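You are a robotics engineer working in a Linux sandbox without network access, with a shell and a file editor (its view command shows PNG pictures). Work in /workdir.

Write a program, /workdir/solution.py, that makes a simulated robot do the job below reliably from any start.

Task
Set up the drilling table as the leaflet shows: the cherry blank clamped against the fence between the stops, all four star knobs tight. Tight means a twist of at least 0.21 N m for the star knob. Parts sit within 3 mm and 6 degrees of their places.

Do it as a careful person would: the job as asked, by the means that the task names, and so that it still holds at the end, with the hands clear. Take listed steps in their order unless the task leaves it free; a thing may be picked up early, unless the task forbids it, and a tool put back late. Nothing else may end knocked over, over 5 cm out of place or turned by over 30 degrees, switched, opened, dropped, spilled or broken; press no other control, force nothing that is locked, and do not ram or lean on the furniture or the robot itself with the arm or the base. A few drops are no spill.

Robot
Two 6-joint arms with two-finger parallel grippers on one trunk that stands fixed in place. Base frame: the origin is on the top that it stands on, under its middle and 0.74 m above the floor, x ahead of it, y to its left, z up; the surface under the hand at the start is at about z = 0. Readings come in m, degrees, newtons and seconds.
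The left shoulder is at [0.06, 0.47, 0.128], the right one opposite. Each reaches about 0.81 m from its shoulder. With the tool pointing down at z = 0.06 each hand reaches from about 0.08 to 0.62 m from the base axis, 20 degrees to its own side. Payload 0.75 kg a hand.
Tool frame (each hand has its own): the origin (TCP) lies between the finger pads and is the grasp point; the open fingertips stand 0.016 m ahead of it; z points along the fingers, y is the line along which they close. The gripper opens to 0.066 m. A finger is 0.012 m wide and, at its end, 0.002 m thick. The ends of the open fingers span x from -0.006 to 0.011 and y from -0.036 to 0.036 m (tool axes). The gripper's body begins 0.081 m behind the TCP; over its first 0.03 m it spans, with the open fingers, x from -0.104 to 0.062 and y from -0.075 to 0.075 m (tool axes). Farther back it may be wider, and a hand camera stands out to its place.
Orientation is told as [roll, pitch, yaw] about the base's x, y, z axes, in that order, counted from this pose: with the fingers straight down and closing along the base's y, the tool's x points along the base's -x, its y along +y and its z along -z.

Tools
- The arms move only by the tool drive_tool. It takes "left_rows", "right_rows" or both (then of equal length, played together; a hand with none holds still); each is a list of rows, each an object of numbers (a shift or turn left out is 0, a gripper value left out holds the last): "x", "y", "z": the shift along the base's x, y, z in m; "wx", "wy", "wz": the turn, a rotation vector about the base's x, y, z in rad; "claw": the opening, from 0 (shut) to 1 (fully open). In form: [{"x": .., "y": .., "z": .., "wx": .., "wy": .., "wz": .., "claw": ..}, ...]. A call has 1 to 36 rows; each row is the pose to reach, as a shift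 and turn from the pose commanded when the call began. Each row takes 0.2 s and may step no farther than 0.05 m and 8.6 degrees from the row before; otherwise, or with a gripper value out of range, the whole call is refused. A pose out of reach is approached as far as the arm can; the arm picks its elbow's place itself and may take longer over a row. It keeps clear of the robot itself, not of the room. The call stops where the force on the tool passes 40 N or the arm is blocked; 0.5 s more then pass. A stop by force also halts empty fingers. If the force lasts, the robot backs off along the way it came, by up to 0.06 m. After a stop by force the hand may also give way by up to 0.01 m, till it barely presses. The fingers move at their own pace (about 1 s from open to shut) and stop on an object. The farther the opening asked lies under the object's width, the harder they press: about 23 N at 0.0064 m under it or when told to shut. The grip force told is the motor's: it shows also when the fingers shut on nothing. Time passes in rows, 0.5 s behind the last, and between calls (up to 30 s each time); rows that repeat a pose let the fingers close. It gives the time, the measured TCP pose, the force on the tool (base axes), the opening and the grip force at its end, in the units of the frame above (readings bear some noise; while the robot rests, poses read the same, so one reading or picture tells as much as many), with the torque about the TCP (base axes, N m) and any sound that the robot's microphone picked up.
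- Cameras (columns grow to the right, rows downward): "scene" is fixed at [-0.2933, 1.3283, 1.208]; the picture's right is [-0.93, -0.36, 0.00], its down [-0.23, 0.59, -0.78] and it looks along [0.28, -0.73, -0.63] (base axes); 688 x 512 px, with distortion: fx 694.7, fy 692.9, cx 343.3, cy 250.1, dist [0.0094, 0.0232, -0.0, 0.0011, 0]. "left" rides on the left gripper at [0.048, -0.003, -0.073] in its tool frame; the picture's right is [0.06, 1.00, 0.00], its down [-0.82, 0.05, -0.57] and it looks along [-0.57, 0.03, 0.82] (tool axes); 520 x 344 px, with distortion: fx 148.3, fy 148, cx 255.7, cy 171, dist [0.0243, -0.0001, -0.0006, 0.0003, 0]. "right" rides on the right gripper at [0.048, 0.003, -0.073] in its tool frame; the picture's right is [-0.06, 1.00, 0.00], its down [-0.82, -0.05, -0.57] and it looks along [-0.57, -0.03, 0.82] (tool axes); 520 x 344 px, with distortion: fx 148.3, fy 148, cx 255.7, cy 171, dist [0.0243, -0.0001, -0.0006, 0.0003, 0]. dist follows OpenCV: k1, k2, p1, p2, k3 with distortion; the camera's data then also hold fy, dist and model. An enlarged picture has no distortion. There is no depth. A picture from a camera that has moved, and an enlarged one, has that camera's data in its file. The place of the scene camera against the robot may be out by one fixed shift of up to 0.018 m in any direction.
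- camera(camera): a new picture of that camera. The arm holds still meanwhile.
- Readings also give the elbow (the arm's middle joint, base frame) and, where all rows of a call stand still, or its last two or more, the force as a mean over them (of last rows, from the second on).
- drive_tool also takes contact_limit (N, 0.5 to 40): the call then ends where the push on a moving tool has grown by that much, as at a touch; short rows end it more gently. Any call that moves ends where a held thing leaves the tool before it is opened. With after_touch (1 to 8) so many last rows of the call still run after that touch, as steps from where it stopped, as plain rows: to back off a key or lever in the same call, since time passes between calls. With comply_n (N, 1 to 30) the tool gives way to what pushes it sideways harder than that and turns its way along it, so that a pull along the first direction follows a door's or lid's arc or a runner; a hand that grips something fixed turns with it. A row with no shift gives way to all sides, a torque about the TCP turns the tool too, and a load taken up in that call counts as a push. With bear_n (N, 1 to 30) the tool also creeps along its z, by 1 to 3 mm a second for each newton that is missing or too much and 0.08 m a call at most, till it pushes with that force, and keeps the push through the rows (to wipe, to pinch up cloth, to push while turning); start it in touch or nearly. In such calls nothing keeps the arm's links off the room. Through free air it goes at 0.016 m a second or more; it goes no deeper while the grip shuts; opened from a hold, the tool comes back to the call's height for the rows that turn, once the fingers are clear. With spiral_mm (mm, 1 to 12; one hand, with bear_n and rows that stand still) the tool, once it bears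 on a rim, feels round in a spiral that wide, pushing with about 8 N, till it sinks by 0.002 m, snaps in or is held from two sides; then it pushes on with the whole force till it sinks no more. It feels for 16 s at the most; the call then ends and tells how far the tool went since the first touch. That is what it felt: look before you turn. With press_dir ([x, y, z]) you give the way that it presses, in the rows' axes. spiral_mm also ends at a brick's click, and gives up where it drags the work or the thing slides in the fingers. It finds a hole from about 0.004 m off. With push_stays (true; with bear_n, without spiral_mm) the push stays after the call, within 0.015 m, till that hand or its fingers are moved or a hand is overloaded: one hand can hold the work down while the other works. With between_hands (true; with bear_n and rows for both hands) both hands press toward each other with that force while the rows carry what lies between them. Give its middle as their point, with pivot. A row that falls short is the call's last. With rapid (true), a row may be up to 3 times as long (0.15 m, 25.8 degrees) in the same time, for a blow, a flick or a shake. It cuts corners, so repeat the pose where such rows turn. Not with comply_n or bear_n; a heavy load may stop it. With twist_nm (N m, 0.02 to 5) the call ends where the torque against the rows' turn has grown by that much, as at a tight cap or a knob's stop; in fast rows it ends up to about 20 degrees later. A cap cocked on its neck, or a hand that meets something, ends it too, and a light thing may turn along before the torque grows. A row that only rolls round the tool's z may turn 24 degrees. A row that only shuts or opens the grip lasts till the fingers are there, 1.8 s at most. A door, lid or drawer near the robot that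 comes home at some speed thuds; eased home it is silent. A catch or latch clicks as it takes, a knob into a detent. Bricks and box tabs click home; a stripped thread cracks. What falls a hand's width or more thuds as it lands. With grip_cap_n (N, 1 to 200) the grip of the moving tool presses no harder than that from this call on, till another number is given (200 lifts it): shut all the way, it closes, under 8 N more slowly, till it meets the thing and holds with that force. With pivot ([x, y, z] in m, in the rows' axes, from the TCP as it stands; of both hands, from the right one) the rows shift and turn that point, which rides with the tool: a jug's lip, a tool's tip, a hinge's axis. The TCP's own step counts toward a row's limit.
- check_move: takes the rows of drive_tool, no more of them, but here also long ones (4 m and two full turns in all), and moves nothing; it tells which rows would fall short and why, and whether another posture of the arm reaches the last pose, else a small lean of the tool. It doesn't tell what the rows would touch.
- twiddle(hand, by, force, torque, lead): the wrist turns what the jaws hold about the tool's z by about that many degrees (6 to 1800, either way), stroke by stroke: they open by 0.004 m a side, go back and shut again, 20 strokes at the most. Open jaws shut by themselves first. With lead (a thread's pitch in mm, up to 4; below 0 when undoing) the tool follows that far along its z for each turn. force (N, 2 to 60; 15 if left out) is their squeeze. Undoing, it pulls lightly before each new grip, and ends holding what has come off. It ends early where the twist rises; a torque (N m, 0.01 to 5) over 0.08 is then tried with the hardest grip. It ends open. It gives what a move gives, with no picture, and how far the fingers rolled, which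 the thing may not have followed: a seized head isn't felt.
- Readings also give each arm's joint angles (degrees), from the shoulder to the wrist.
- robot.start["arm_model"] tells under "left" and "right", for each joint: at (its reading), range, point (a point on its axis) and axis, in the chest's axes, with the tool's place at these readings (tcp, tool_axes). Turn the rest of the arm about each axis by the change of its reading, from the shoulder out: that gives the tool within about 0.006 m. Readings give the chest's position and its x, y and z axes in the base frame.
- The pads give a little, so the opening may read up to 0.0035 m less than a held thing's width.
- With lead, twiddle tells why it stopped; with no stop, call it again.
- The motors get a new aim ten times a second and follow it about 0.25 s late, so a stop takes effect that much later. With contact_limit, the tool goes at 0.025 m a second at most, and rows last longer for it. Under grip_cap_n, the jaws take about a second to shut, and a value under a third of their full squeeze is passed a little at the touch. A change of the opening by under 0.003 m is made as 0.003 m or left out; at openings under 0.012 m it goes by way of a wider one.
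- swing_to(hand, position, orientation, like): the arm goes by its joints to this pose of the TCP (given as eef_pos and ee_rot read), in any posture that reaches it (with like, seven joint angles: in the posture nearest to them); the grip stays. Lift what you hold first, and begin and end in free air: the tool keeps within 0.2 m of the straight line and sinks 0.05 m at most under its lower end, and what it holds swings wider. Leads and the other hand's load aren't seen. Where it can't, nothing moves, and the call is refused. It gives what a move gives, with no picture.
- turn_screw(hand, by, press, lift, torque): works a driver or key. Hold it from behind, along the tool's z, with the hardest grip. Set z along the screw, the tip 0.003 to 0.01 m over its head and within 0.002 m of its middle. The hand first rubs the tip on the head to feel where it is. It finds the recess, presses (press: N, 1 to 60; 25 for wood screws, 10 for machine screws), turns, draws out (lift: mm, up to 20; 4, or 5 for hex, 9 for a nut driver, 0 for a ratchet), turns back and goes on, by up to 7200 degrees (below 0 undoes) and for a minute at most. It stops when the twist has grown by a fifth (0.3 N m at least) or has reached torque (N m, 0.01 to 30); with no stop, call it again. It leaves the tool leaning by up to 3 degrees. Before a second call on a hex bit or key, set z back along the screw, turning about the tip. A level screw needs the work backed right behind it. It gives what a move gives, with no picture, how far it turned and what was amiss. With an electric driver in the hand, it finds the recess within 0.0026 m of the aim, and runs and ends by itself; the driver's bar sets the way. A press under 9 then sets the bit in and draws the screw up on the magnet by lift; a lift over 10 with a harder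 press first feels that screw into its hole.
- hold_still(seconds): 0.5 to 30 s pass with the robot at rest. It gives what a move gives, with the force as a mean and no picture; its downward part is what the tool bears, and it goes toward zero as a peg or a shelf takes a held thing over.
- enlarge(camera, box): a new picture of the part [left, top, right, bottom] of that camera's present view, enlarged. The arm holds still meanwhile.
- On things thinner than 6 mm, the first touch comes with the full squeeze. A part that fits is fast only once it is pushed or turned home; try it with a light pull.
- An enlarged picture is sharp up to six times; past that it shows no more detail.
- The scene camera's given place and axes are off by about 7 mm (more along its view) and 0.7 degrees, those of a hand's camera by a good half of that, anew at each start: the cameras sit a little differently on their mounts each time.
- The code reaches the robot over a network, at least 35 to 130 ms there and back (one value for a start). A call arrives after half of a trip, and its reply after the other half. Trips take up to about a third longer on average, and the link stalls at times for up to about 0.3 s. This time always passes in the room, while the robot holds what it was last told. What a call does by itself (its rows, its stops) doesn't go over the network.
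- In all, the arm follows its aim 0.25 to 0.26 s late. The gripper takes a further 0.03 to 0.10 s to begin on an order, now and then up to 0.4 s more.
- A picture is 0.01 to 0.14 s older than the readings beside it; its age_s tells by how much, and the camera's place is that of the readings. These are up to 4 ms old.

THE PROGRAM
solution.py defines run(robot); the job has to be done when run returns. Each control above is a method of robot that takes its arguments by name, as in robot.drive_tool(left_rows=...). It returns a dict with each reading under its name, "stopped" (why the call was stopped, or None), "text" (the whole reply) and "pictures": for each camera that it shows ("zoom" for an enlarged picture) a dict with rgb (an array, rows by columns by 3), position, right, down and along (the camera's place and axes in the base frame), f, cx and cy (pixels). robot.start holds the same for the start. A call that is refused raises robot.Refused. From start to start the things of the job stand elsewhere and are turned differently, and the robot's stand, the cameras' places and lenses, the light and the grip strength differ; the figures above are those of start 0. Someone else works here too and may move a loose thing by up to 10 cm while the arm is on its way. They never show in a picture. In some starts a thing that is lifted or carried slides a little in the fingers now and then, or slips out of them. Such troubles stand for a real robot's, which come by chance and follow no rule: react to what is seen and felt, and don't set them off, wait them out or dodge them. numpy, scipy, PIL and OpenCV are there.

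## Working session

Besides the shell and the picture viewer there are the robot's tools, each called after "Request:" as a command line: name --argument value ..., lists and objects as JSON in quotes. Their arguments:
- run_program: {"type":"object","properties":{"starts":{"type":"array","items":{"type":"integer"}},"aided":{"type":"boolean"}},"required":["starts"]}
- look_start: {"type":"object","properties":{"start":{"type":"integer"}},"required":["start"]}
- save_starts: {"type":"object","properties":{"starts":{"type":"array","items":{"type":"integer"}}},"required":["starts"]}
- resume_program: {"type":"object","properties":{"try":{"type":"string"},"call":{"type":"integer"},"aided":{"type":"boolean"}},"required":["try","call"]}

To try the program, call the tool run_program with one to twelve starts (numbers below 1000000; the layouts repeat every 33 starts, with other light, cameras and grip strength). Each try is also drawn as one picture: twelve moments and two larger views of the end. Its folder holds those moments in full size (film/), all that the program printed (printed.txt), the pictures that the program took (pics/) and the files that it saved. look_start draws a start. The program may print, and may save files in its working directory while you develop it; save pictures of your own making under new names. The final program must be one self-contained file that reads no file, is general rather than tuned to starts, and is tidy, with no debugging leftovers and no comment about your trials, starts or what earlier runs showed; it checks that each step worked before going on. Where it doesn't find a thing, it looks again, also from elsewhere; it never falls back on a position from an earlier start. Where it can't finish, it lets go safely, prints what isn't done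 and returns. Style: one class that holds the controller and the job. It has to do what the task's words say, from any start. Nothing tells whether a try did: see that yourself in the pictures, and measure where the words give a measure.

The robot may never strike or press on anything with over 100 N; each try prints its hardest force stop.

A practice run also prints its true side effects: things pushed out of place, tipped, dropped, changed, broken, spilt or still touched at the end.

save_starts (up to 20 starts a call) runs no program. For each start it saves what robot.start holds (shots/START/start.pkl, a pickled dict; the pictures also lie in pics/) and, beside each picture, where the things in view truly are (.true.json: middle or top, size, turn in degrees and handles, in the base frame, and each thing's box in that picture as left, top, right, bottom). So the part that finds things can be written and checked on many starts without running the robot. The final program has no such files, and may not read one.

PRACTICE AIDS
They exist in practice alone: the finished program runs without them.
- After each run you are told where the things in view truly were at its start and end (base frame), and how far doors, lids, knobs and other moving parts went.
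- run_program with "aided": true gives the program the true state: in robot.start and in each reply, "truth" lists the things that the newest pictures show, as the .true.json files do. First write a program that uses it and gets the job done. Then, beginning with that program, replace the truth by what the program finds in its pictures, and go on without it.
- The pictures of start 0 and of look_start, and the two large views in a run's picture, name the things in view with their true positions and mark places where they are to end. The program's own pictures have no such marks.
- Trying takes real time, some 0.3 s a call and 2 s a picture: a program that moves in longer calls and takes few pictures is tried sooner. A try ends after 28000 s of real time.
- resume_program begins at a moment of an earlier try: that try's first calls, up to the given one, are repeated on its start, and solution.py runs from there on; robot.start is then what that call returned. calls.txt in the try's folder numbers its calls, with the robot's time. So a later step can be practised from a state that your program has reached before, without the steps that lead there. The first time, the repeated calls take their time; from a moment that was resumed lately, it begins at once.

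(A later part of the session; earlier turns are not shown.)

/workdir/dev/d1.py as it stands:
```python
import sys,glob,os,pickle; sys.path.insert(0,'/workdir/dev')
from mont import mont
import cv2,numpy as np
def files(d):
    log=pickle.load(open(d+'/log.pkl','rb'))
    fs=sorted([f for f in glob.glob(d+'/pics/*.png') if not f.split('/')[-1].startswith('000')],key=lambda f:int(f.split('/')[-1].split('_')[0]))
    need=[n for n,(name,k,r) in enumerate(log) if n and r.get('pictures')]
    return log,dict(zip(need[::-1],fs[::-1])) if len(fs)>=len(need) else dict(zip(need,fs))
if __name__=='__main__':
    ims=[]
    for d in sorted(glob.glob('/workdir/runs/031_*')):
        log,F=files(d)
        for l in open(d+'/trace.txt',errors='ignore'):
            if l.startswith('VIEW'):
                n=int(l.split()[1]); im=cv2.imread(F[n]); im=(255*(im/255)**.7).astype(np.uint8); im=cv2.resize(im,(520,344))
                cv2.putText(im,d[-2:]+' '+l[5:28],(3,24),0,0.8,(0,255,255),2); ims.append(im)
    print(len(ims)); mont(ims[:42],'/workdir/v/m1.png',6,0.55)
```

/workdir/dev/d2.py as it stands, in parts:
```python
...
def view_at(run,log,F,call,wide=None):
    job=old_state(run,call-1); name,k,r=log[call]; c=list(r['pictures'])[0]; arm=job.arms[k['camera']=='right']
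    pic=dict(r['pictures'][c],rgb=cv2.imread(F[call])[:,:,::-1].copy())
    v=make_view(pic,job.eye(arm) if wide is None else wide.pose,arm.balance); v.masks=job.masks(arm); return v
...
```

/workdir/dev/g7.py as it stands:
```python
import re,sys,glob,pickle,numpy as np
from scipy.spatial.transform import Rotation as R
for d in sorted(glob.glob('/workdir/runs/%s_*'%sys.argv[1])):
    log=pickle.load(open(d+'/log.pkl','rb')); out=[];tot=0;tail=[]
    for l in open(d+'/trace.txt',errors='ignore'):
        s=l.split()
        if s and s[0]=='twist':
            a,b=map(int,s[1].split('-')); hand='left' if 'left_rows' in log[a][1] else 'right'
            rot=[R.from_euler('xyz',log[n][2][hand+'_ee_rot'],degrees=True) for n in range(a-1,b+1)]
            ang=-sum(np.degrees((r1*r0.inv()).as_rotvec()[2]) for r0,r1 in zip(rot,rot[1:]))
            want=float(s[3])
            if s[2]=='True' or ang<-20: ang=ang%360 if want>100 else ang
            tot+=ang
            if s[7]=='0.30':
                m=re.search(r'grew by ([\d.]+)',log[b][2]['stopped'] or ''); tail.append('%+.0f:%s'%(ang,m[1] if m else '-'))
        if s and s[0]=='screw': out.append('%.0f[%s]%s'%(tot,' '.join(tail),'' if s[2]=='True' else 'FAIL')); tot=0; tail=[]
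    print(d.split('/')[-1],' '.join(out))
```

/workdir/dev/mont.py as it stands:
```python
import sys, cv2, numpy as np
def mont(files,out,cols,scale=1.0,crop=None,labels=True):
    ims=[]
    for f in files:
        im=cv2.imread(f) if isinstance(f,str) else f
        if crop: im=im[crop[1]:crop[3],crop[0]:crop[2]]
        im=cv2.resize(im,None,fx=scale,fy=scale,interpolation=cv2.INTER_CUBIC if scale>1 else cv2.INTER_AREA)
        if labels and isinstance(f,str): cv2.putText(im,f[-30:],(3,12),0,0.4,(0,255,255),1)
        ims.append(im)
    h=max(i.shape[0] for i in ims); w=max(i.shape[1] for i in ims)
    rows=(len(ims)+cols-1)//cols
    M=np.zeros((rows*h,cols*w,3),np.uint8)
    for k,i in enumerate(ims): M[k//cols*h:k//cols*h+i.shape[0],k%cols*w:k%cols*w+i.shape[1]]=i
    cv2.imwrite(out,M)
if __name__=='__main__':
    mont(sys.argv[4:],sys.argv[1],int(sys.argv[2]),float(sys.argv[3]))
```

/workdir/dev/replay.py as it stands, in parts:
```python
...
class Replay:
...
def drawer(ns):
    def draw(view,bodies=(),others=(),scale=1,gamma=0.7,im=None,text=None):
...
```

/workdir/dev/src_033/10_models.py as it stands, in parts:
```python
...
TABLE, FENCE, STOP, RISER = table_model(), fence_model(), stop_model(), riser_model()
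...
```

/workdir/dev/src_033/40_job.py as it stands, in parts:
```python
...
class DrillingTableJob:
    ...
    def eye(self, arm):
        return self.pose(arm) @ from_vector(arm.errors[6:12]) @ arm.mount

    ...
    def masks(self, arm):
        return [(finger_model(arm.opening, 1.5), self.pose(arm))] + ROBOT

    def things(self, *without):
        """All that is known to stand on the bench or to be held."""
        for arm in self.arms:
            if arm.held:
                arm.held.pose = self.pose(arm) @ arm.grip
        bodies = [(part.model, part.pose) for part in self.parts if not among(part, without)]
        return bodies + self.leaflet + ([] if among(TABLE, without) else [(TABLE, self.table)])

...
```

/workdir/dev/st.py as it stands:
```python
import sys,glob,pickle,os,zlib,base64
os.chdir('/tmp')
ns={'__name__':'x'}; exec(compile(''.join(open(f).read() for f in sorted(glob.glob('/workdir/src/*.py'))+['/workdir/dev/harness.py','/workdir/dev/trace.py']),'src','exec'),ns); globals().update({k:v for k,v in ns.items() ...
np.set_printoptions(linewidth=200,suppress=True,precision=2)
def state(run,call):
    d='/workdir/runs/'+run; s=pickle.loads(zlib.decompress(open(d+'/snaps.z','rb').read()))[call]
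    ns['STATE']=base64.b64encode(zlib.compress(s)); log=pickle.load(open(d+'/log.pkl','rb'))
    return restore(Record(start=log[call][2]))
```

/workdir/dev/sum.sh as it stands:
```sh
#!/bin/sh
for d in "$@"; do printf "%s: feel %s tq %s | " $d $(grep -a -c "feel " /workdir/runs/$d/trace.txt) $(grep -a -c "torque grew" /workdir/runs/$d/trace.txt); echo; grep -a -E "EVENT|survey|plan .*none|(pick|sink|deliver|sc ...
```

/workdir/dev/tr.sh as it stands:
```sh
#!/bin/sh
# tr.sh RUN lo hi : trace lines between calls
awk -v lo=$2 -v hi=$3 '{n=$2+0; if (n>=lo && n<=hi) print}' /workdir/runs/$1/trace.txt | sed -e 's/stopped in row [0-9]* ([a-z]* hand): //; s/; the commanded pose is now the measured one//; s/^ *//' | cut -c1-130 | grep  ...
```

Request:
run_program --starts '[100,102,104,109,110,112,115,118,120,126]'

```text
start 100: the program ran to its end; ended at 2629 s after 1149 calls; force stops 0; side effects: none; picture: runs/034_start100/film.png
truly, at the start (base frame, m): drilling table middle [0.395, 0.06, 0.044], turned -90.0 degrees; backer insert middle [0.471, 0.479, 0.009], turned -173.0 degrees; maple fence middle [0.219, 0.014, 0.029], turned 87.0 degrees; cherry rail blank middle [0.393, 0.282, 0.01], turned -5.0 degrees; stop block middle [0.058, 0.266, 0.029], turned -43.0 degrees; walnut riser middle [0.165, -0.265, 0.015], turned 69.0 degrees; hold-down arm middle [0.381, -0.373, 0.008], turned 173.0 degrees; stop block middle [0.355, 0.536, 0.029], turned 101.0 degrees; walnut riser middle [0.477, -0.192, 0.015], turned -73.0 degrees; hold-down arm middle [0.578, -0.236, 0.008], turned -154.0 degrees; star knob middle [0.244, -0.255, 0.011], turned -60.0 degrees; star knob middle [0.271, -0.41, 0.011], turned 87.0 degrees; star knob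 middle [0.328, -0.268, 0.011], turned -150.0 degrees; star knob middle [0.247, -0.321, 0.011], turned -19.0 degrees; drilling table leaflet middle [0.686, 0.14, 0.133], turned -95.0 degrees
truly, at the end (base frame, m): drilling table middle [0.393, 0.06, 0.044], turned -90.0 degrees; backer insert middle [0.413, 0.06, 0.021], turned 180.0 degrees; maple fence middle [0.464, 0.059, 0.059], turned 90.0 degrees; cherry rail blank middle [0.416, 0.06, 0.04], turned -90.0 degrees; stop block middle [0.464, 0.195, 0.06], turned 90.0 degrees; walnut riser middle [0.347, -0.009, 0.04], turned 90.0 degrees; hold-down arm middle [0.375, -0.009, 0.057], turned -90.0 degrees; stop block middle [0.463, -0.076, 0.06], turned -90.0 degrees; walnut riser middle [0.348, 0.131, 0.04], turned -90.0 degrees; hold-down arm middle [0.375, 0.131, 0.057], turned -90.0 degrees; star knob middle [0.462, -0.01, 0.085], turned -74.0 degrees; star knob middle [0.463, 0.13, 0.085], turned 79.0 degrees; star knob middle [0.347, -0.009, 0.076], turned -169.0 degrees; star knob middle [0.348, 0.131, 0.076], turned 57.0 degrees
The drilling table is set up.
cpu 192 calls 1150

start 102: the program ran to its end; ended at 2837 s after 1260 calls; force stops 0; side effects: none; picture: runs/034_start102/film.png
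truly, at the start (base frame, m): drilling table middle [0.395, 0.06, 0.044], turned -90.0 degrees; backer insert middle [0.418, 0.485, 0.009], turned -37.0 degrees; maple fence middle [0.212, 0.09, 0.029], turned -87.0 degrees; cherry rail blank middle [0.4, 0.333, 0.01], turned -172.0 degrees; stop block middle [0.212, 0.376, 0.029], turned -165.0 degrees; walnut riser middle [0.481, -0.188, 0.015], turned 174.0 degrees; hold-down arm middle [0.14, -0.159, 0.008], turned 9.0 degrees; stop block middle [0.308, 0.46, 0.029], turned 109.0 degrees; walnut riser middle [0.364, -0.205, 0.017], turned -8.0 degrees; hold-down arm middle [0.386, -0.409, 0.008], turned 11.0 degrees; star knob middle [0.119, -0.253, 0.011], turned 175.0 degrees; star knob middle [0.244, -0.367, 0.011], turned -86.0 degrees; star knob middle [0.389, -0.31, 0.011], turned -42.0 degrees; star knob middle [0.311, -0.282, 0.011], turned -5.0 degrees; drilling table leaflet middle [0.648, 0.001, 0.133], turned -86.0 degrees
truly, at the end (base frame, m): drilling table middle [0.394, 0.06, 0.044], turned -90.0 degrees; backer insert middle [0.413, 0.06, 0.021], turned 0.0 degrees; maple fence middle [0.464, 0.06, 0.059], turned -90.0 degrees; cherry rail blank middle [0.417, 0.058, 0.04], turned 90.0 degrees; stop block middle [0.464, 0.195, 0.06], turned -90.0 degrees; walnut riser middle [0.348, -0.009, 0.04], turned -90.0 degrees; hold-down arm middle [0.375, -0.009, 0.057], turned -90.0 degrees; stop block middle [0.465, -0.076, 0.06], turned -89.0 degrees; walnut riser middle [0.349, 0.13, 0.04], turned 90.0 degrees; hold-down arm middle [0.376, 0.13, 0.057], turned -90.0 degrees; star knob middle [0.349, 0.13, 0.076], turned 133.0 degrees; star knob middle [0.349, -0.01, 0.076], turned -47.0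 degrees; star knob middle [0.464, -0.01, 0.085], turned -76.0 degrees; star knob middle [0.464, 0.13, 0.085], turned 43.0 degrees
The drilling table is set up.
cpu 353 calls 1261

start 104: the program ran to its end; ended at 2651 s after 1171 calls; force stops 0; side effects: none; picture: runs/034_start104/film.png
truly, at the start (base frame, m): drilling table middle [0.395, 0.06, 0.044], turned -90.0 degrees; backer insert middle [0.677, 0.282, 0.009], turned -153.0 degrees; maple fence middle [0.191, 0.065, 0.029], turned 102.0 degrees; cherry rail blank middle [0.281, 0.301, 0.01], turned 3.0 degrees; stop block middle [0.371, 0.476, 0.029], turned -125.0 degrees; walnut riser middle [0.321, -0.3, 0.015], turned -151.0 degrees; hold-down arm middle [0.438, -0.175, 0.008], turned -96.0 degrees; stop block middle [0.221, 0.404, 0.029], turned 149.0 degrees; walnut riser middle [0.188, -0.181, 0.015], turned 137.0 degrees; hold-down arm middle [0.423, -0.312, 0.008], turned -55.0 degrees; star knob middle [0.23, -0.256, 0.011], turned -86.0 degrees; star knob middle [0.174, -0.31, 0.011], turned 174.0 degrees; star knob middle [0.372, -0.231, 0.011], turned -61.0 degrees; star knob middle [0.339, -0.379, 0.011], turned -4.0 degrees; drilling table leaflet middle [0.681, -0.024, 0.133], turned -80.0 degrees
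truly, at the end (base frame, m): drilling table middle [0.391, 0.06, 0.044], turned -90.0 degrees; backer insert middle [0.411, 0.06, 0.021], turned -180.0 degrees; maple fence middle [0.462, 0.06, 0.059], turned 90.0 degrees; cherry rail blank middle [0.414, 0.059, 0.04], turned -90.0 degrees; stop block middle [0.463, -0.076, 0.06], turned 91.0 degrees; walnut riser middle [0.346, -0.01, 0.04], turned -89.0 degrees; hold-down arm middle [0.372, 0.13, 0.057], turned -90.0 degrees; stop block middle [0.461, 0.195, 0.06], turned 90.0 degrees; walnut riser middle [0.345, 0.13, 0.04], turned -90.0 degrees; hold-down arm middle [0.373, -0.01, 0.057], turned -89.0 degrees; star knob middle [0.346, -0.01, 0.076], turned -106.0 degrees; star knob middle [0.345, 0.13, 0.076], turned 48.0 degrees; star knob middle [0.461, -0.01, 0.085], turned -85.0 degrees; star knob middle [0.46, 0.13, 0.085], turned 16.0 degrees
The drilling table is set up.
cpu 166 calls 1172

start 109: the program ran to its end; ended at 2893 s after 1218 calls; force stops 0; side effects: none; picture: runs/034_start109/film.png
truly, at the start (base frame, m): drilling table middle [0.395, 0.01, 0.044], turned -90.0 degrees; backer insert middle [0.432, 0.367, 0.009], turned 24.0 degrees; maple fence middle [0.24, 0.004, 0.029], turned -89.0 degrees; cherry rail blank middle [0.339, 0.277, 0.01], turned -2.0 degrees; stop block middle [0.156, 0.11, 0.029], turned 167.0 degrees; walnut riser middle [0.447, -0.238, 0.015], turned -87.0 degrees; hold-down arm middle [0.541, -0.362, 0.008], turned -39.0 degrees; stop block middle [0.078, 0.278, 0.029], turned -11.0 degrees; walnut riser middle [0.289, -0.443, 0.015], turned -61.0 degrees; hold-down arm middle [0.529, -0.233, 0.008], turned 25.0 degrees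; star knob middle [0.236, -0.323, 0.011], turned -89.0 degrees; star knob middle [0.153, -0.303, 0.011], turned -86.0 degrees; star knob middle [0.36, -0.322, 0.011], turned -64.0 degrees; star knob middle [0.364, -0.428, 0.011], turned -39.0 degrees; drilling table leaflet middle [0.688, 0.097, 0.133], turned -99.0 degrees
truly, at the end (base frame, m): drilling table middle [0.392, 0.009, 0.044], turned -90.0 degrees; backer insert middle [0.412, 0.009, 0.021], turned 0.0 degrees; maple fence middle [0.462, 0.01, 0.059], turned -89.0 degrees; cherry rail blank middle [0.415, 0.01, 0.04], turned -89.0 degrees; stop block middle [0.464, -0.126, 0.06], turned 91.0 degrees; walnut riser middle [0.348, 0.079, 0.04], turned -90.0 degrees; hold-down arm middle [0.375, -0.061, 0.057], turned -90.0 degrees; stop block middle [0.461, 0.146, 0.06], turned 91.0 degrees; walnut riser middle [0.348, -0.061, 0.04], turned -90.0 degrees; hold-down arm middle [0.375, 0.079, 0.057], turned -90.0 degrees; star knob middle [0.347, -0.061, 0.076], turned 167.0 degrees; star knob middle [0.347, 0.079, 0.076], turned 17.0 degrees; star knob middle [0.462, -0.061, 0.085], turned -62.0 degrees; star knob middle [0.462, 0.079, 0.085], turned 59.0 degrees
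The drilling table is set up.
cpu 285 calls 1219

start 110: the program ran to its end; ended at 2669 s after 1148 calls; force stops 0; side effects: none; picture: runs/034_start110/film.png
truly, at the start (base frame, m): drilling table middle [0.395, 0.06, 0.044], turned -90.0 degrees; backer insert middle [0.458, 0.436, 0.009], turned 114.0 degrees; maple fence middle [0.233, 0.043, 0.029], turned -87.0 degrees; cherry rail blank middle [0.255, 0.297, 0.01], turned 8.0 degrees; stop block middle [0.124, 0.197, 0.029], turned -75.0 degrees; walnut riser middle [0.324, -0.444, 0.015], turned 167.0 degrees; hold-down arm middle [0.542, -0.168, 0.008], turned 77.0 degrees; stop block middle [0.243, 0.389, 0.029], turned -65.0 degrees; walnut riser middle [0.386, -0.304, 0.015], turned -26.0 degrees; hold-down arm middle [0.092, -0.309, 0.008], turned -176.0 degrees; star knob middle [0.216, -0.265, 0.011], turned -97.0 degrees; star knob middle [0.217, -0.358, 0.011], turned -110.0 degrees; star knob middle [0.431, -0.244, 0.011], turned -81.0 degrees; star knob middle [0.316, -0.356, 0.011], turned 11.0 degrees; drilling table leaflet middle [0.629, 0.177, 0.133], turned -91.0 degrees
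truly, at the end (base frame, m): drilling table middle [0.396, 0.06, 0.044], turned -91.0 degrees; backer insert middle [0.416, 0.06, 0.021], turned 89.0 degrees; maple fence middle [0.467, 0.059, 0.059], turned -91.0 degrees; cherry rail blank middle [0.419, 0.058, 0.04], turned -91.0 degrees; stop block middle [0.468, 0.194, 0.06], turned 89.0 degrees; walnut riser middle [0.351, -0.009, 0.04], turned -90.0 degrees; hold-down arm middle [0.379, 0.13, 0.057], turned -91.0 degrees; stop block middle [0.466, -0.077, 0.06], turned 91.0 degrees; walnut riser middle [0.352, 0.13, 0.04], turned 89.0 degrees; hold-down arm middle [0.378, -0.009, 0.057], turned -90.0 degrees; star knob middle [0.35, -0.009, 0.076], turned -168.0 degrees; star knob middle [0.467, 0.129, 0.085], turned -75.0 degrees; star knob middle [0.465, -0.011, 0.085], turned -116.0 degrees; star knob middle [0.352, 0.131, 0.076], turned 72.0 degrees
The drilling table is set up.
cpu 173 calls 1149

start 112: the program ran to its end; ended at 2464 s after 1085 calls; force stops 0; side effects: none; picture: runs/034_start112/film.png
truly, at the start (base frame, m): drilling table middle [0.395, -0.04, 0.044], turned -90.0 degrees; backer insert middle [0.629, 0.364, 0.009], turned -141.0 degrees; maple fence middle [0.228, -0.016, 0.029], turned -94.0 degrees; cherry rail blank middle [0.284, 0.24, 0.01], turned 171.0 degrees; stop block middle [0.5, 0.279, 0.029], turned 99.0 degrees; walnut riser middle [0.317, -0.533, 0.015], turned -118.0 degrees; hold-down arm middle [0.479, -0.396, 0.008], turned 16.0 degrees; stop block middle [0.179, 0.386, 0.029], turned -65.0 degrees; walnut riser middle [0.373, -0.303, 0.016], turned 21.0 degrees; hold-down arm middle [0.395, -0.462, 0.008], turned -149.0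 degrees; star knob middle [0.232, -0.369, 0.011], turned -29.0 degrees; star knob middle [0.203, -0.475, 0.011], turned -90.0 degrees; star knob middle [0.299, -0.373, 0.011], turned -78.0 degrees; star knob middle [0.288, -0.447, 0.011], turned -31.0 degrees
truly, at the end (base frame, m): drilling table middle [0.393, -0.038, 0.044], turned -89.0 degrees; backer insert middle [0.413, -0.038, 0.021], turned -179.0 degrees; maple fence middle [0.463, -0.038, 0.059], turned -89.0 degrees; cherry rail blank middle [0.416, -0.037, 0.04], turned 91.0 degrees; stop block middle [0.464, -0.173, 0.06], turned -89.0 degrees; walnut riser middle [0.35, -0.109, 0.04], turned -89.0 degrees; hold-down arm middle [0.374, 0.032, 0.057], turned -89.0 degrees; stop block middle [0.462, 0.098, 0.06], turned 90.0 degrees; walnut riser middle [0.348, 0.032, 0.04], turned 91.0 degrees; hold-down arm middle [0.375, -0.109, 0.057], turned -89.0 degrees; star knob middle [0.347, 0.031, 0.076], turned -1.0 degrees; star knob middle [0.349, -0.109, 0.076], turned -61.0 degrees; star knob middle [0.464, -0.107, 0.085], turned -90.0 degrees; star knob middle [0.462, 0.033, 0.085], turned -78.0 degrees
The drilling table is set up.
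cpu 160 calls 1086

start 115: the program ran to its end; ended at 2729 s after 1197 calls; force stops 0; side effects: none; picture: runs/034_start115/film.png
truly, at the start (base frame, m): drilling table middle [0.395, 0.06, 0.044], turned -90.0 degrees; backer insert middle [0.629, 0.277, 0.009], turned 38.0 degrees; maple fence middle [0.208, 0.024, 0.029], turned -92.0 degrees; cherry rail blank middle [0.345, 0.322, 0.01], turned 1.0 degrees; stop block middle [0.075, 0.102, 0.029], turned -5.0 degrees; walnut riser middle [0.108, 0.004, 0.015], turned 82.0 degrees; hold-down arm middle [0.458, -0.172, 0.008], turned 75.0 degrees; stop block middle [0.208, 0.466, 0.029], turned -170.0 degrees; walnut riser middle [0.025, -0.291, 0.015], turned 31.0 degrees; hold-down arm middle [0.41, -0.413, 0.008], turned -149.0 degrees; star knob middle [0.112, -0.226, 0.011], turned -103.0 degrees; star knob middle [0.142, -0.288, 0.011], turned -46.0 degrees; star knob middle [0.377, -0.252, 0.011], turned 30.0 degrees; star knob middle [0.255, -0.234, 0.011], turned -11.0 degrees; drilling table leaflet middle [0.638, -0.023, 0.133], turned -87.0 degrees
truly, at the end (base frame, m): drilling table middle [0.398, 0.064, 0.044], turned -91.0 degrees; backer insert middle [0.418, 0.063, 0.021], turned 89.0 degrees; maple fence middle [0.469, 0.062, 0.059], turned -91.0 degrees; cherry rail blank middle [0.421, 0.062, 0.04], turned -91.0 degrees; stop block middle [0.472, 0.198, 0.06], turned -91.0 degrees; walnut riser middle [0.352, -0.005, 0.04], turned 89.0 degrees; hold-down arm middle [0.383, 0.134, 0.057], turned -91.0 degrees; stop block middle [0.466, -0.074, 0.06], turned 89.0 degrees; walnut riser middle [0.355, 0.135, 0.04], turned 89.0 degrees; hold-down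 arm middle [0.38, -0.005, 0.057], turned -91.0 degrees; star knob middle [0.352, -0.005, 0.076], turned -139.0 degrees; star knob middle [0.47, 0.132, 0.085], turned -32.0 degrees; star knob middle [0.467, -0.008, 0.085], turned -16.0 degrees; star knob middle [0.355, 0.135, 0.076], turned -85.0 degrees
The drilling table is set up.
cpu 206 calls 1198

start 118: the program ran to its end; ended at 2723 s after 1211 calls; force stops 0; side effects: none; picture: runs/034_start118/film.png
truly, at the start (base frame, m): drilling table middle [0.395, -0.04, 0.044], turned -90.0 degrees; backer insert middle [0.585, 0.282, 0.009], turned 48.0 degrees; maple fence middle [0.23, -0.02, 0.029], turned -95.0 degrees; cherry rail blank middle [0.37, 0.196, 0.01], turned 3.0 degrees; stop block middle [0.193, 0.275, 0.029], turned 73.0 degrees; walnut riser middle [0.124, -0.048, 0.015], turned -108.0 degrees; hold-down arm middle [0.504, -0.279, 0.008], turned 5.0 degrees; stop block middle [0.295, 0.336, 0.029], turned 146.0 degrees; walnut riser middle [0.278, -0.503, 0.015], turned -52.0 degrees; hold-down arm middle [0.415, -0.346, 0.008], turned -91.0 degrees; star knob middle [0.165, -0.286, 0.011], turned 121.0 degrees; star knob middle [0.354, -0.513, 0.011], turned -94.0 degrees; star knob middle [0.38, -0.262, 0.011], turned -65.0 degrees; star knob middle [0.442, -0.483, 0.011], turned 155.0 degrees; drilling table leaflet middle [0.707, -0.054, 0.133], turned -87.0 degrees
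truly, at the end (base frame, m): drilling table middle [0.394, -0.041, 0.044], turned -90.0 degrees; backer insert middle [0.414, -0.041, 0.021], turned 0.0 degrees; maple fence middle [0.463, -0.041, 0.059], turned -91.0 degrees; cherry rail blank middle [0.416, -0.041, 0.04], turned -91.0 degrees; stop block middle [0.461, -0.177, 0.06], turned -91.0 degrees; walnut riser middle [0.349, -0.111, 0.04], turned -90.0 degrees; hold-down arm middle [0.374, -0.112, 0.057], turned -91.0 degrees; stop block middle [0.465, 0.094, 0.06], turned 89.0 degrees; walnut riser middle [0.349, 0.029, 0.04], turned 91.0 degrees; hold-down arm middle [0.376, 0.03, 0.057], turned -88.0 degrees; star knob middle [0.349, 0.029, 0.076], turned 72.0 degrees; star knob middle [0.463, -0.112, 0.085], turned -80.0 degrees; star knob middle [0.348, -0.111, 0.076], turned -48.0 degrees; star knob middle [0.464, 0.028, 0.085], turned -154.0 degrees
The drilling table is set up.
cpu 193 calls 1212

start 120: the program ran to its end; ended at 2865 s after 1251 calls; force stops 0; side effects: none; picture: runs/034_start120/film.png
truly, at the start (base frame, m): drilling table middle [0.395, -0.04, 0.044], turned -90.0 degrees; backer insert middle [0.556, 0.357, 0.009], turned 134.0 degrees; maple fence middle [0.237, -0.078, 0.029], turned -92.0 degrees; cherry rail blank middle [0.245, 0.181, 0.01], turned 3.0 degrees; stop block middle [0.177, 0.342, 0.029], turned -87.0 degrees; walnut riser middle [0.114, -0.038, 0.015], turned 41.0 degrees; hold-down arm middle [0.222, -0.532, 0.008], turned -54.0 degrees; stop block middle [0.38, 0.33, 0.029], turned -82.0 degrees; walnut riser middle [0.518, -0.282, 0.015], turned 67.0 degrees; hold-down arm middle [0.059, -0.17, 0.008], turned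 83.0 degrees; star knob middle [0.196, -0.45, 0.011], turned -70.0 degrees; star knob middle [0.46, -0.39, 0.011], turned 67.0 degrees; star knob middle [0.337, -0.469, 0.011], turned -71.0 degrees
truly, at the end (base frame, m): drilling table middle [0.391, -0.042, 0.044], turned -90.0 degrees; backer insert middle [0.411, -0.041, 0.021], turned 90.0 degrees; maple fence middle [0.461, -0.041, 0.059], turned 90.0 degrees; cherry rail blank middle [0.414, -0.041, 0.04], turned 90.0 degrees; stop block middle [0.461, 0.094, 0.06], turned 90.0 degrees; walnut riser middle [0.347, 0.029, 0.04], turned -90.0 degrees; hold-down arm middle [0.373, 0.029, 0.057], turned -90.0 degrees; stop block middle [0.462, -0.176, 0.06], turned 90.0 degrees; walnut riser middle [0.346, -0.111, 0.04], turned 90.0 degrees; hold-down arm middle [0.374, -0.111, 0.057], turned -90.0 degrees; star knob middle [0.461, -0.111, 0.085], turned -115.0 degrees; star knob middle [0.346, 0.028, 0.076], turned 106.0 degrees; star knob middle [0.461, 0.029, 0.085], turned 106.0 degrees; star knob middle [0.346, -0.112, 0.076], turned -76.0 degrees
The drilling table is set up.
cpu 186 calls 1252

start 126: the program ran to its end; ended at 3089 s after 1347 calls; force stops 0; side effects: none; picture: runs/034_start126/film.png
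truly, at the start (base frame, m): drilling table middle [0.395, -0.04, 0.044], turned -90.0 degrees; backer insert middle [0.442, 0.365, 0.009], turned -64.0 degrees; maple fence middle [0.237, -0.032, 0.029], turned -92.0 degrees; cherry rail blank middle [0.468, 0.211, 0.01], turned 6.0 degrees; stop block middle [0.199, 0.266, 0.029], turned -84.0 degrees; walnut riser middle [0.327, -0.482, 0.015], turned -14.0 degrees; hold-down arm middle [0.114, -0.293, 0.008], turned 94.0 degrees; stop block middle [0.325, 0.387, 0.029], turned -92.0 degrees; walnut riser middle [0.165, -0.178, 0.015], turned -117.0 degrees; hold-down arm middle [0.483, -0.316, 0.008], turned -22.0 degrees; star knob middle [0.183, -0.387, 0.011], turned -114.0 degrees; star knob middle [0.241, -0.482, 0.011], turned 8.0 degrees; star knob middle [0.267, -0.339, 0.011], turned -61.0 degrees; star knob middle [0.408, -0.38, 0.011], turned -29.0 degrees; drilling table leaflet middle [0.68, -0.123, 0.133], turned -90.0 degrees
truly, at the end (base frame, m): drilling table middle [0.393, -0.04, 0.044], turned -90.0 degrees; backer insert middle [0.413, -0.04, 0.021], turned -90.0 degrees; maple fence middle [0.463, -0.039, 0.059], turned -89.0 degrees; cherry rail blank middle [0.415, -0.038, 0.04], turned -89.0 degrees; stop block middle [0.462, 0.097, 0.06], turned -89.0 degrees; walnut riser middle [0.349, -0.11, 0.04], turned 90.0 degrees; hold-down arm middle [0.374, 0.031, 0.057], turned -90.0 degrees; stop block middle [0.465, -0.174, 0.06], turned 91.0 degrees; walnut riser middle [0.348, 0.03, 0.04], turned -90.0 degrees; hold-down arm middle [0.375, -0.11, 0.057], turned -90.0 degrees; star knob middle [0.349, -0.11, 0.076], turned -136.0 degrees; star knob middle [0.348, 0.03, 0.076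], turned 14.0 degrees; star knob middle [0.463, 0.031, 0.085], turned -164.0 degrees; star knob middle [0.464, -0.109, 0.085], turned -59.0 degrees
The drilling table is set up.
cpu 206 calls 1348
```

```bash
cd /workdir; sh dev/sum.sh $(cd runs; ls -d 034_*) | cut -c1-110; python3 dev/g7.py 034 | sed 's/:-//g'; for d in runs/033_* runs/034_*; do printf "%s " $(basename $d | cut -c10-); grep -a "examine .*cherry" $d/trace.txt | tail -1 | awk '{printf "(%s %s %s) ", $7,$8,$12}'; done
```

```text
034_start100: feel 1 tq 8 | 
  examine 829-830 False hold-down arm 0.01 -151.8 -67.2 -1.0 -1.3 -0.7 -120.2
  survey 831-870 [knob knob arm]
  pick 828-870 False
  deliver 828-870 False
034_start102: feel 5 tq 8 | 
  survey 45-81 [fence blank block block arm arm insert riser riser@21 knob knob knob knob]
  EVENT 89 left the held thing left the tool None [] held backer insert 426.0 477.5 55.7 58.
  check_grip 90-89 False 24.2 424.7 34.6 0.1 -0.7 -37.0
  pick 83-95 False
  deliver 83-95 False
  EVENT 410 right the held thing left the tool thud [] held star knob 143.5 -174.4 165.9 1
  travel 410-410 False r z42.4 err -83.4 -144.8 123.5 0.1 1.5 17.8 F [2 2 2]
  approach 410-410 None
  put_back 411-413 None
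  survey 414-460 [blank block block arm arm riser riser@21 knob@178 knob knob]
  deliver 401-460 False
034_start104: feel 3 tq 9 | 
  survey 45-81 [fence blank block block arm arm insert riser riser@20 knob knob knob knob]
034_start109: feel 8 tq 8 | 
  EVENT 89 left the held thing left the tool None [] held backer insert 426.7 367.5 55.0 90.
  check_grip 90-89 False 38.7 355.4 33.6 -0.6 -0.7 -66.0
  pick 83-95 False
  deliver 83-95 False
  deliver 129-173 False
  deliver 175-245 False
  m 260 drilling table 0.59 185 -0.8 0.7 1.1 0.1 -0.4 -0.1
  examine 296-297 False star knob 0.04 -35.9 -334.7 1.6 0.1 0.1 116.7
  survey 298-347 [blank block block arm arm riser riser knob knob knob knob]
  pick 295-347 False
  deliver 295-347 False
  EVENT 355 right the held thing left the tool None [] held star knob 155.9 -303.8 60.0 -9
  check_grip 356-355 False -243.2 -313.1 37.7 -2.2 -0.5 33.3
  pick 349-363 False
  deliver 349-363 False
034_start110: feel 3 tq 8 | 
  EVENT 560 right the held thing left the tool None [] held stop block 238.6 61.7 99.8 -114
  check_grip 561-560 False -163.5 0.9 35.6 -0.2 -0.2 89.4
  pick 554-566 False
  deliver 554-566 False
034_start112: feel 2 tq 8 | 
  survey 45-81 [fence blank block block arm arm insert riser riser@20 knob knob knob knob]
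  deliver 144-176 False
  deliver 179-214 False
034_start115: feel 4 tq 8 | 
  examine 775-776 False hold-down arm 0.00 0.2 -450.2 0.7 -0.1 -0.0 -58.8
  survey 777-820 [knob knob arm arm]
  pick 774-820 False
  deliver 774-820 False
034_start118: feel 4 tq 9 | 
  examine 647-648 False cherry blank 0.00 -25.0 236.1 -0.2 0.0 0.2 93.1
  survey 649-689 [arm arm riser riser knob knob blank]
  pick 646-689 False
  deliver 646-689 False
034_start120: feel 5 tq 8 | 
  EVENT 881 right None None [right hand out of reach approached as far as the arm can] held None 198.3 -550.6 
  travel 881-881 False r z81.9 err -0.5 0.5 15.2 0.1 0.2 -0.1 F [0 2 4]
  survey 882-922 [knob knob arm]
  pick 868-922 False
  deliver 868-922 False
034_start126: feel 18 tq 9 | 
  sink 163-238 False
  put_back 239-247 None
  deliver 143-249 False
  sink 270-344 False
  put_back 345-351 None
  deliver 251-353 False
  deliver 356-408 False
  EVENT 819 left the held thing left the tool None [] held cherry blank 323.6 90.2 136.9 85.
  travel 819-819 False l z30.2 err 89.2 36.1 106.6 -0.4 0.0 32.3 F [4 -6 3]
  approach 819-819 None
  put_back 820-822 None
  survey 823-863 [arm arm riser riser knob knob blank@28]
  deliver 810-863 False
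034_start100 2179[+2] 2248[+9] 2180[+9] 2195[+6]
034_start102 2186[+9] 2179[+7] 2179[+8] 2193[+7]
034_start104 2155[+8] 2203[+5] 2178[+7] 2205[+22 +9]
034_start109 2178[+1] 2162[+4] 2266[+8] 2236[+6]
034_start110 2191[+6] 2353[+13] 2225[+7] 2178[+10]
034_start112 2187[+6] 2131[+8] 2182[+5] 2196[+7]
034_start115 2181[+4] 2181[+2] 2201[+8] 2214[+4]
034_start118 2199[+9] 2209[+1] 2179[+22 +4] 2238[+7]
034_start120 2231[+2] 2184[+5] 2194[+6] 2236[+5]
034_start126 2233[+1] 2206[+1] 2192[+3] 2179[+22 +7]
75 (23.2 2.8 -0.1) 84 (21.9 0.6 180.0) 88 (22.2 0.8 180.0) 89 (23.3 1.3 179.9) 90 (22.6 -1.6 179.9) 91 (22.9 -0.6 -0.2) 92 (22.9 -1.1 0.4) 94 (23.4 0.6 179.9) 95 (22.2 0.7 -0.2) 98 (23.4 -1.6 -180.0) 100 (23.6 0.2 179.9) 102 (23.4 -1.3 -179.9) 104 (23.2 -0.5 180.0) 109 (22.6 2.0 -179.4) 110 (23.4 -1.0 179.9) 112 (22.9 1.2 179.8) 115 (23.4 -1.2 179.9) 118 (22.5 0.7 -0.6) 120 (22.9 1.0 -0.0) 126 (22.8 2.0 0.3) 
```

```bash
cd /workdir; for r in 034_start109 034_start112 034_start126; do echo == $r; sh dev/tr.sh $r 120 445 "^(follow|m |claw|allows|travel|approach|let_go|pick)" | awk '/INSTALLED maple/{print; exit} /plan.*star knob/{exit} {print}' | sed 's/level //; s/check_grip/cg/' | grep -a -E "^(plan|examine|sink|deliver|install)|^cg" | awk '{if($1=="cg"){last=$0; next} if($1=="sink"){print "   " last} print}' | cut -c1-100; done
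```

```text
== 034_start109
examine 126-127 True backer insert 0.54 19.2 -0.1 12.2 1.0 1.5 0.6
plan 128-128 maple fence cost 11.4 left at [239.0, 4.0, 39.0] slant 36 via None
examine 130-131 True maple fence 0.96 -154.1 -5.2 0.2 -0.0 -1.0 1.0
   cg 167-168 True 70.9 0.2 32.5 0.7 -2.2 178.7
sink 151-168 True
examine 172-173 True maple fence 0.68 70.8 3.1 35.0 -0.1 -2.3 179.2
deliver 129-173 False
plan 174-174 maple fence cost 12.8 left at [465.0, 16.0, 74.0] slant 41 via None
examine 176-177 True maple fence 0.68 71.5 2.4 36.2 -0.3 -3.0 179.0
   cg 239-240 True 72.3 0.5 32.5 -1.6 -1.7 178.8
sink 196-240 True
examine 244-245 True maple fence 0.75 72.2 3.1 33.6 -1.8 -1.4 179.3
deliver 175-245 False
plan 246-247 maple fence cost 13.1 right at [465.0, 14.0, 72.0] slant 43 via None
examine 249-250 True maple fence 0.81 71.2 -0.4 30.3 -1.6 -0.1 179.6
   cg 287-288 True 70.5 0.0 30.7 -0.4 -1.5 0.3
sink 267-288 True
examine 292-293 True maple fence 0.79 70.8 0.9 30.2 0.0 -1.2 0.1
deliver 248-293 True
install 128-293 INSTALLED maple fence 70.8 0.9 30.2 0.0 -1.2 0.1
== 034_start112
   cg 137-138 True 19.1 -0.0 13.7 -0.3 0.6 -0.3
sink 129-138 True
examine 141-142 True backer insert 0.68 19.9 -0.4 13.2 -0.0 -0.3 -0.0
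plan 143-143 maple fence cost 9.2 right at [228.0, -11.0, 39.0] slant 30 via None
examine 145-146 True maple fence 0.96 -166.7 23.7 0.1 -1.1 -0.3 176.1
   cg 171-172 True 70.2 1.1 29.9 0.1 0.5 0.1
sink 162-172 True
examine 175-176 True maple fence 0.78 71.5 -4.2 33.6 -0.7 0.0 0.3
deliver 144-176 False
plan 177-178 maple fence cost 11.4 right at [466.0, -35.0, 72.0] slant 35 via None
examine 180-181 True maple fence 0.75 72.0 -7.7 34.8 -0.7 -0.3 0.2
   cg 209-210 True 69.7 -0.1 30.0 0.2 0.4 -0.1
sink 199-210 True
examine 213-214 True maple fence 0.70 70.5 4.4 32.0 -0.7 -0.1 0.0
deliver 179-214 False
plan 215-217 maple fence cost 13.7 right at [465.0, -26.0, 71.0] slant 29 via None
examine 219-220 True maple fence 0.75 69.9 2.2 30.0 -0.1 -0.0 -0.1
   cg 247-248 True 69.2 0.6 29.8 0.1 0.9 -0.2
sink 237-248 True
examine 251-252 True maple fence 0.75 69.5 0.6 30.0 -0.0 0.7 -0.1
deliver 218-252 True
install 143-252 INSTALLED maple fence 69.5 0.6 30.0 -0.0 0.7 -0.1
== 034_start126
   cg 136-137 True 20.1 -0.2 11.3 -0.2 0.0 -0.0
sink 129-137 True
examine 140-141 True backer insert 0.66 19.2 -0.7 12.1 -0.3 0.0 -0.0
plan 142-142 maple fence cost 9.4 right at [242.0, -26.0, 39.0] slant 30 via None
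examine 144-145 True maple fence 0.93 -158.1 7.8 -0.1 0.1 -0.8 -1.9
   cg 235-236 True 70.0 1.8 87.9 0.4 -0.1 -0.1
sink 163-238 False
examine 248-249 True maple fence 0.89 -158.9 11.5 0.3 0.2 -0.3 -2.2
deliver 143-249 False
plan 250-250 maple fence cost 11.3 right at [241.0, -23.0, 39.0] slant 24 via None
examine 252-253 True maple fence 0.94 -158.8 12.0 0.5 0.0 -0.1 -2.2
   cg 341-342 True 69.9 2.4 88.0 0.1 -0.1 -0.1
sink 270-344 False
examine 352-353 True maple fence 0.93 -158.7 15.3 0.6 0.2 0.1 -2.3
deliver 251-353 False
plan 354-355 maple fence cost 12.6 right at [242.0, -20.0, 39.0] slant 36 via None
examine 357-358 True maple fence 0.92 -158.6 15.5 0.3 0.1 0.3 -2.4
   cg 403-404 True 70.3 0.6 31.7 -0.5 0.1 0.2
sink 376-404 True
examine 407-408 True maple fence 0.75 70.8 -5.1 34.6 -1.1 -0.3 -0.1
deliver 356-408 False
plan 409-409 maple fence cost 13.0 right at [471.0, -40.0, 71.0] slant 29 via None
examine 412-413 True maple fence 0.83 69.9 1.1 30.4 0.2 -0.2 -0.3
   cg 442-443 True 70.0 0.8 30.0 0.1 0.4 -179.8
sink 433-443 True
deliver 410-448 True
install 142-448 INSTALLED maple fence 69.8 1.3 30.5 -0.1 0.6 -179.8
```

```bash
cd /workdir; for d in runs/033_* runs/034_*; do printf "%s " $(basename $d | cut -c10-); grep -a "examine .*maple" $d/trace.txt | tail -1 | awk '{printf "fence %s %s | ", $7,$8}'; grep -a "INSTALLED stop" $d/trace.txt | awk '{printf "%s ", $7}'; grep -a "INSTALLED cherry" $d/trace.txt | awk '{printf "| set %s ", $7}';  grep -a "examine .*cherry" $d/trace.txt | tail -1 | awk '{printf "end %s\n", $8}'; done
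```

```text
75 fence 70.6 0.1 | -134.7 136.5 | set 0.5 end 2.8
84 fence 69.4 -0.7 | -136.0 135.1 | set 0.1 end 0.6
88 fence 69.5 0.9 | -134.7 136.8 | set 1.4 end 0.8
89 fence 70.6 0.2 | -134.9 136.2 | set 2.2 end 1.3
90 fence 70.2 0.1 | -135.1 135.6 | set 0.8 end -1.6
91 fence 70.1 0.3 | -136.0 136.2 | set -0.2 end -0.6
92 fence 70.5 0.8 | -135.0 136.6 | set -0.1 end -1.1
94 fence 70.7 0.0 | -136.0 135.5 | set 2.2 end 0.6
95 fence 69.6 -0.0 | -135.9 135.7 | set -0.6 end 0.7
98 fence 70.5 -0.4 | -136.9 134.5 | set -1.7 end -1.6
100 fence 70.9 -0.9 | -136.5 135.2 | set 0.6 end 0.2
102 fence 70.5 -0.4 | -136.0 134.9 | set 0.6 end -1.3
104 fence 70.6 -0.6 | -136.9 135.5 | set 0.8 end -0.5
109 fence 70.0 0.9 | -135.2 137.1 | set 1.5 end 2.0
110 fence 70.5 -0.7 | -135.7 134.4 | set 0.6 end -1.0
112 fence 70.1 -0.0 | -136.4 134.9 | set -0.7 end 1.2
115 fence 70.9 -0.9 | -136.6 135.4 | set -0.0 end -1.2
118 fence 69.8 -0.0 | -135.8 135.4 | set -0.9 end 0.7
120 fence 70.1 0.1 | -135.1 135.6 | set -0.3 end 1.0
126 fence 70.3 0.6 | -134.8 136.7 | set 0.6 end 2.0
```

```bash
cd /workdir; cat > dev/g8.py <<'EOF'
# overlay of the fence and table after a look
import sys; sys.path.insert(0,'/workdir/dev')
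from d2 import *
ims=[]; draw=drawer(ns)
for spec in sys.argv[1:]:
    run,call=spec.split(':'); call=int(call)
    log,F=files('/workdir/runs/'+run)
    wide=view_at(run,log,F,call); close=view_at(run,log,F,call+1,wide)
    job=state(run,call+1); arm=job.arms[log[call][1]['camera']=='right']; part=[p for p in job.parts if p.model is FENCE][0]
    for v in (wide,close):
        v.pose=job.eye(arm); v.masks=job.masks(arm); others=job.things(part)
        im=draw(v,[(FENCE,part.pose)],others,text=spec[4:]); ims.append(draw(v,[(TABLE,job.table)],job.things(TABLE),im=im))
mont(ims,'/workdir/v/m1.png',2,1.3)
EOF
python3 dev/g8.py 034_start112:180 034_start126:235; sh dev/tr.sh 034_start126 146 200 "^(follow|claw|allows)" | cut -c1-90 | head -40
```

```text
m 151 maple fence 0.67 204 0.3 0.2 0.0 -0.6 -0.2 0.0
check_grip 150-151 True -158.4 8.2 36.7 0.4 -0.4 -1.8
travel 152-152 True r z136.1 err 0.4 -1.4 -4.2 -0.4 -0.0 -0.0 F [-9, -6, -10]
m 154 drilling table 0.90 241 -0.6 0.7 -0.0 0.0 -0.0 -0.2
m 154 maple fence 0.42 201 0.2 -0.5 -1.6 -0.4 0.6 -0.2
m 154 maple fence 0.47 206 1.0 0.0 -0.5 -0.1 -0.1 0.2
check_grip 153-154 True 71.4 -3.5 94.0 -1.1 0.4 0.2
m 160 drilling table 0.89 234 -0.0 -0.1 -0.1 -0.0 0.1 0.0
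m 160 maple fence 0.53 204 0.7 0.5 1.0 0.3 -0.6 0.3
check_grip 159-160 True 69.1 -0.8 89.2 0.4 -0.0 -0.5
approach 152-162 ..
lower 163-166 False level 53.2 miss 1.1 1.8 58.0 0.6 -0.2 -0.2
feel 167-167 None
lower 168-169 False level 53.2 miss 0.6 1.6 58.1 0.5 -0.2 -0.0
m 171 drilling table 0.87 246 -0.3 -0.0 -0.0 -0.0 -0.1 -0.0
m 171 maple fence 0.53 206 0.2 0.1 -0.3 0.0 0.0 0.2
check_grip 170-171 True 70.5 1.0 88.1 0.4 -0.1 -0.2
lower 174-176 False level 53.2 miss 1.0 1.8 57.6 0.8 -0.2 -0.2
feel 177-177 None
lower 178-179 False level 53.2 miss 0.3 1.5 57.8 0.6 -0.2 0.0
m 181 drilling table 0.89 243 0.2 -0.2 0.2 0.1 0.0 -0.0
m 181 maple fence 0.55 204 -0.1 -0.0 0.1 0.1 0.3 0.1
check_grip 180-181 True 69.7 2.0 88.1 0.3 -0.2 -0.1
lower 184-187 False level 53.2 miss 0.7 1.9 58.0 0.6 -0.3 -0.1
feel 188-188 None
lower 189-190 False level 53.2 miss 0.8 2.4 58.0 0.7 -0.5 -0.0
m 192 drilling table 0.89 246 -0.2 0.3 0.0 0.0 0.0 0.0
m 192 maple fence 0.47 204 0.1 -0.0 -0.2 0.1 0.4 -0.0
m 192 maple fence 0.47 199 0.1 -0.0 -0.2 0.3 0.4 -0.1
check_grip 191-192 True 71.3 0.9 88.1 0.3 -0.6 -0.0
lower 195-197 False level 53.2 miss 1.3 1.8 58.1 0.7 -0.2 -0.1
feel 198-198 None
lower 199-200 False level 53.2 miss 1.4 2.0 58.0 0.9 -0.3 -0.3
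sink 163-238 False
```

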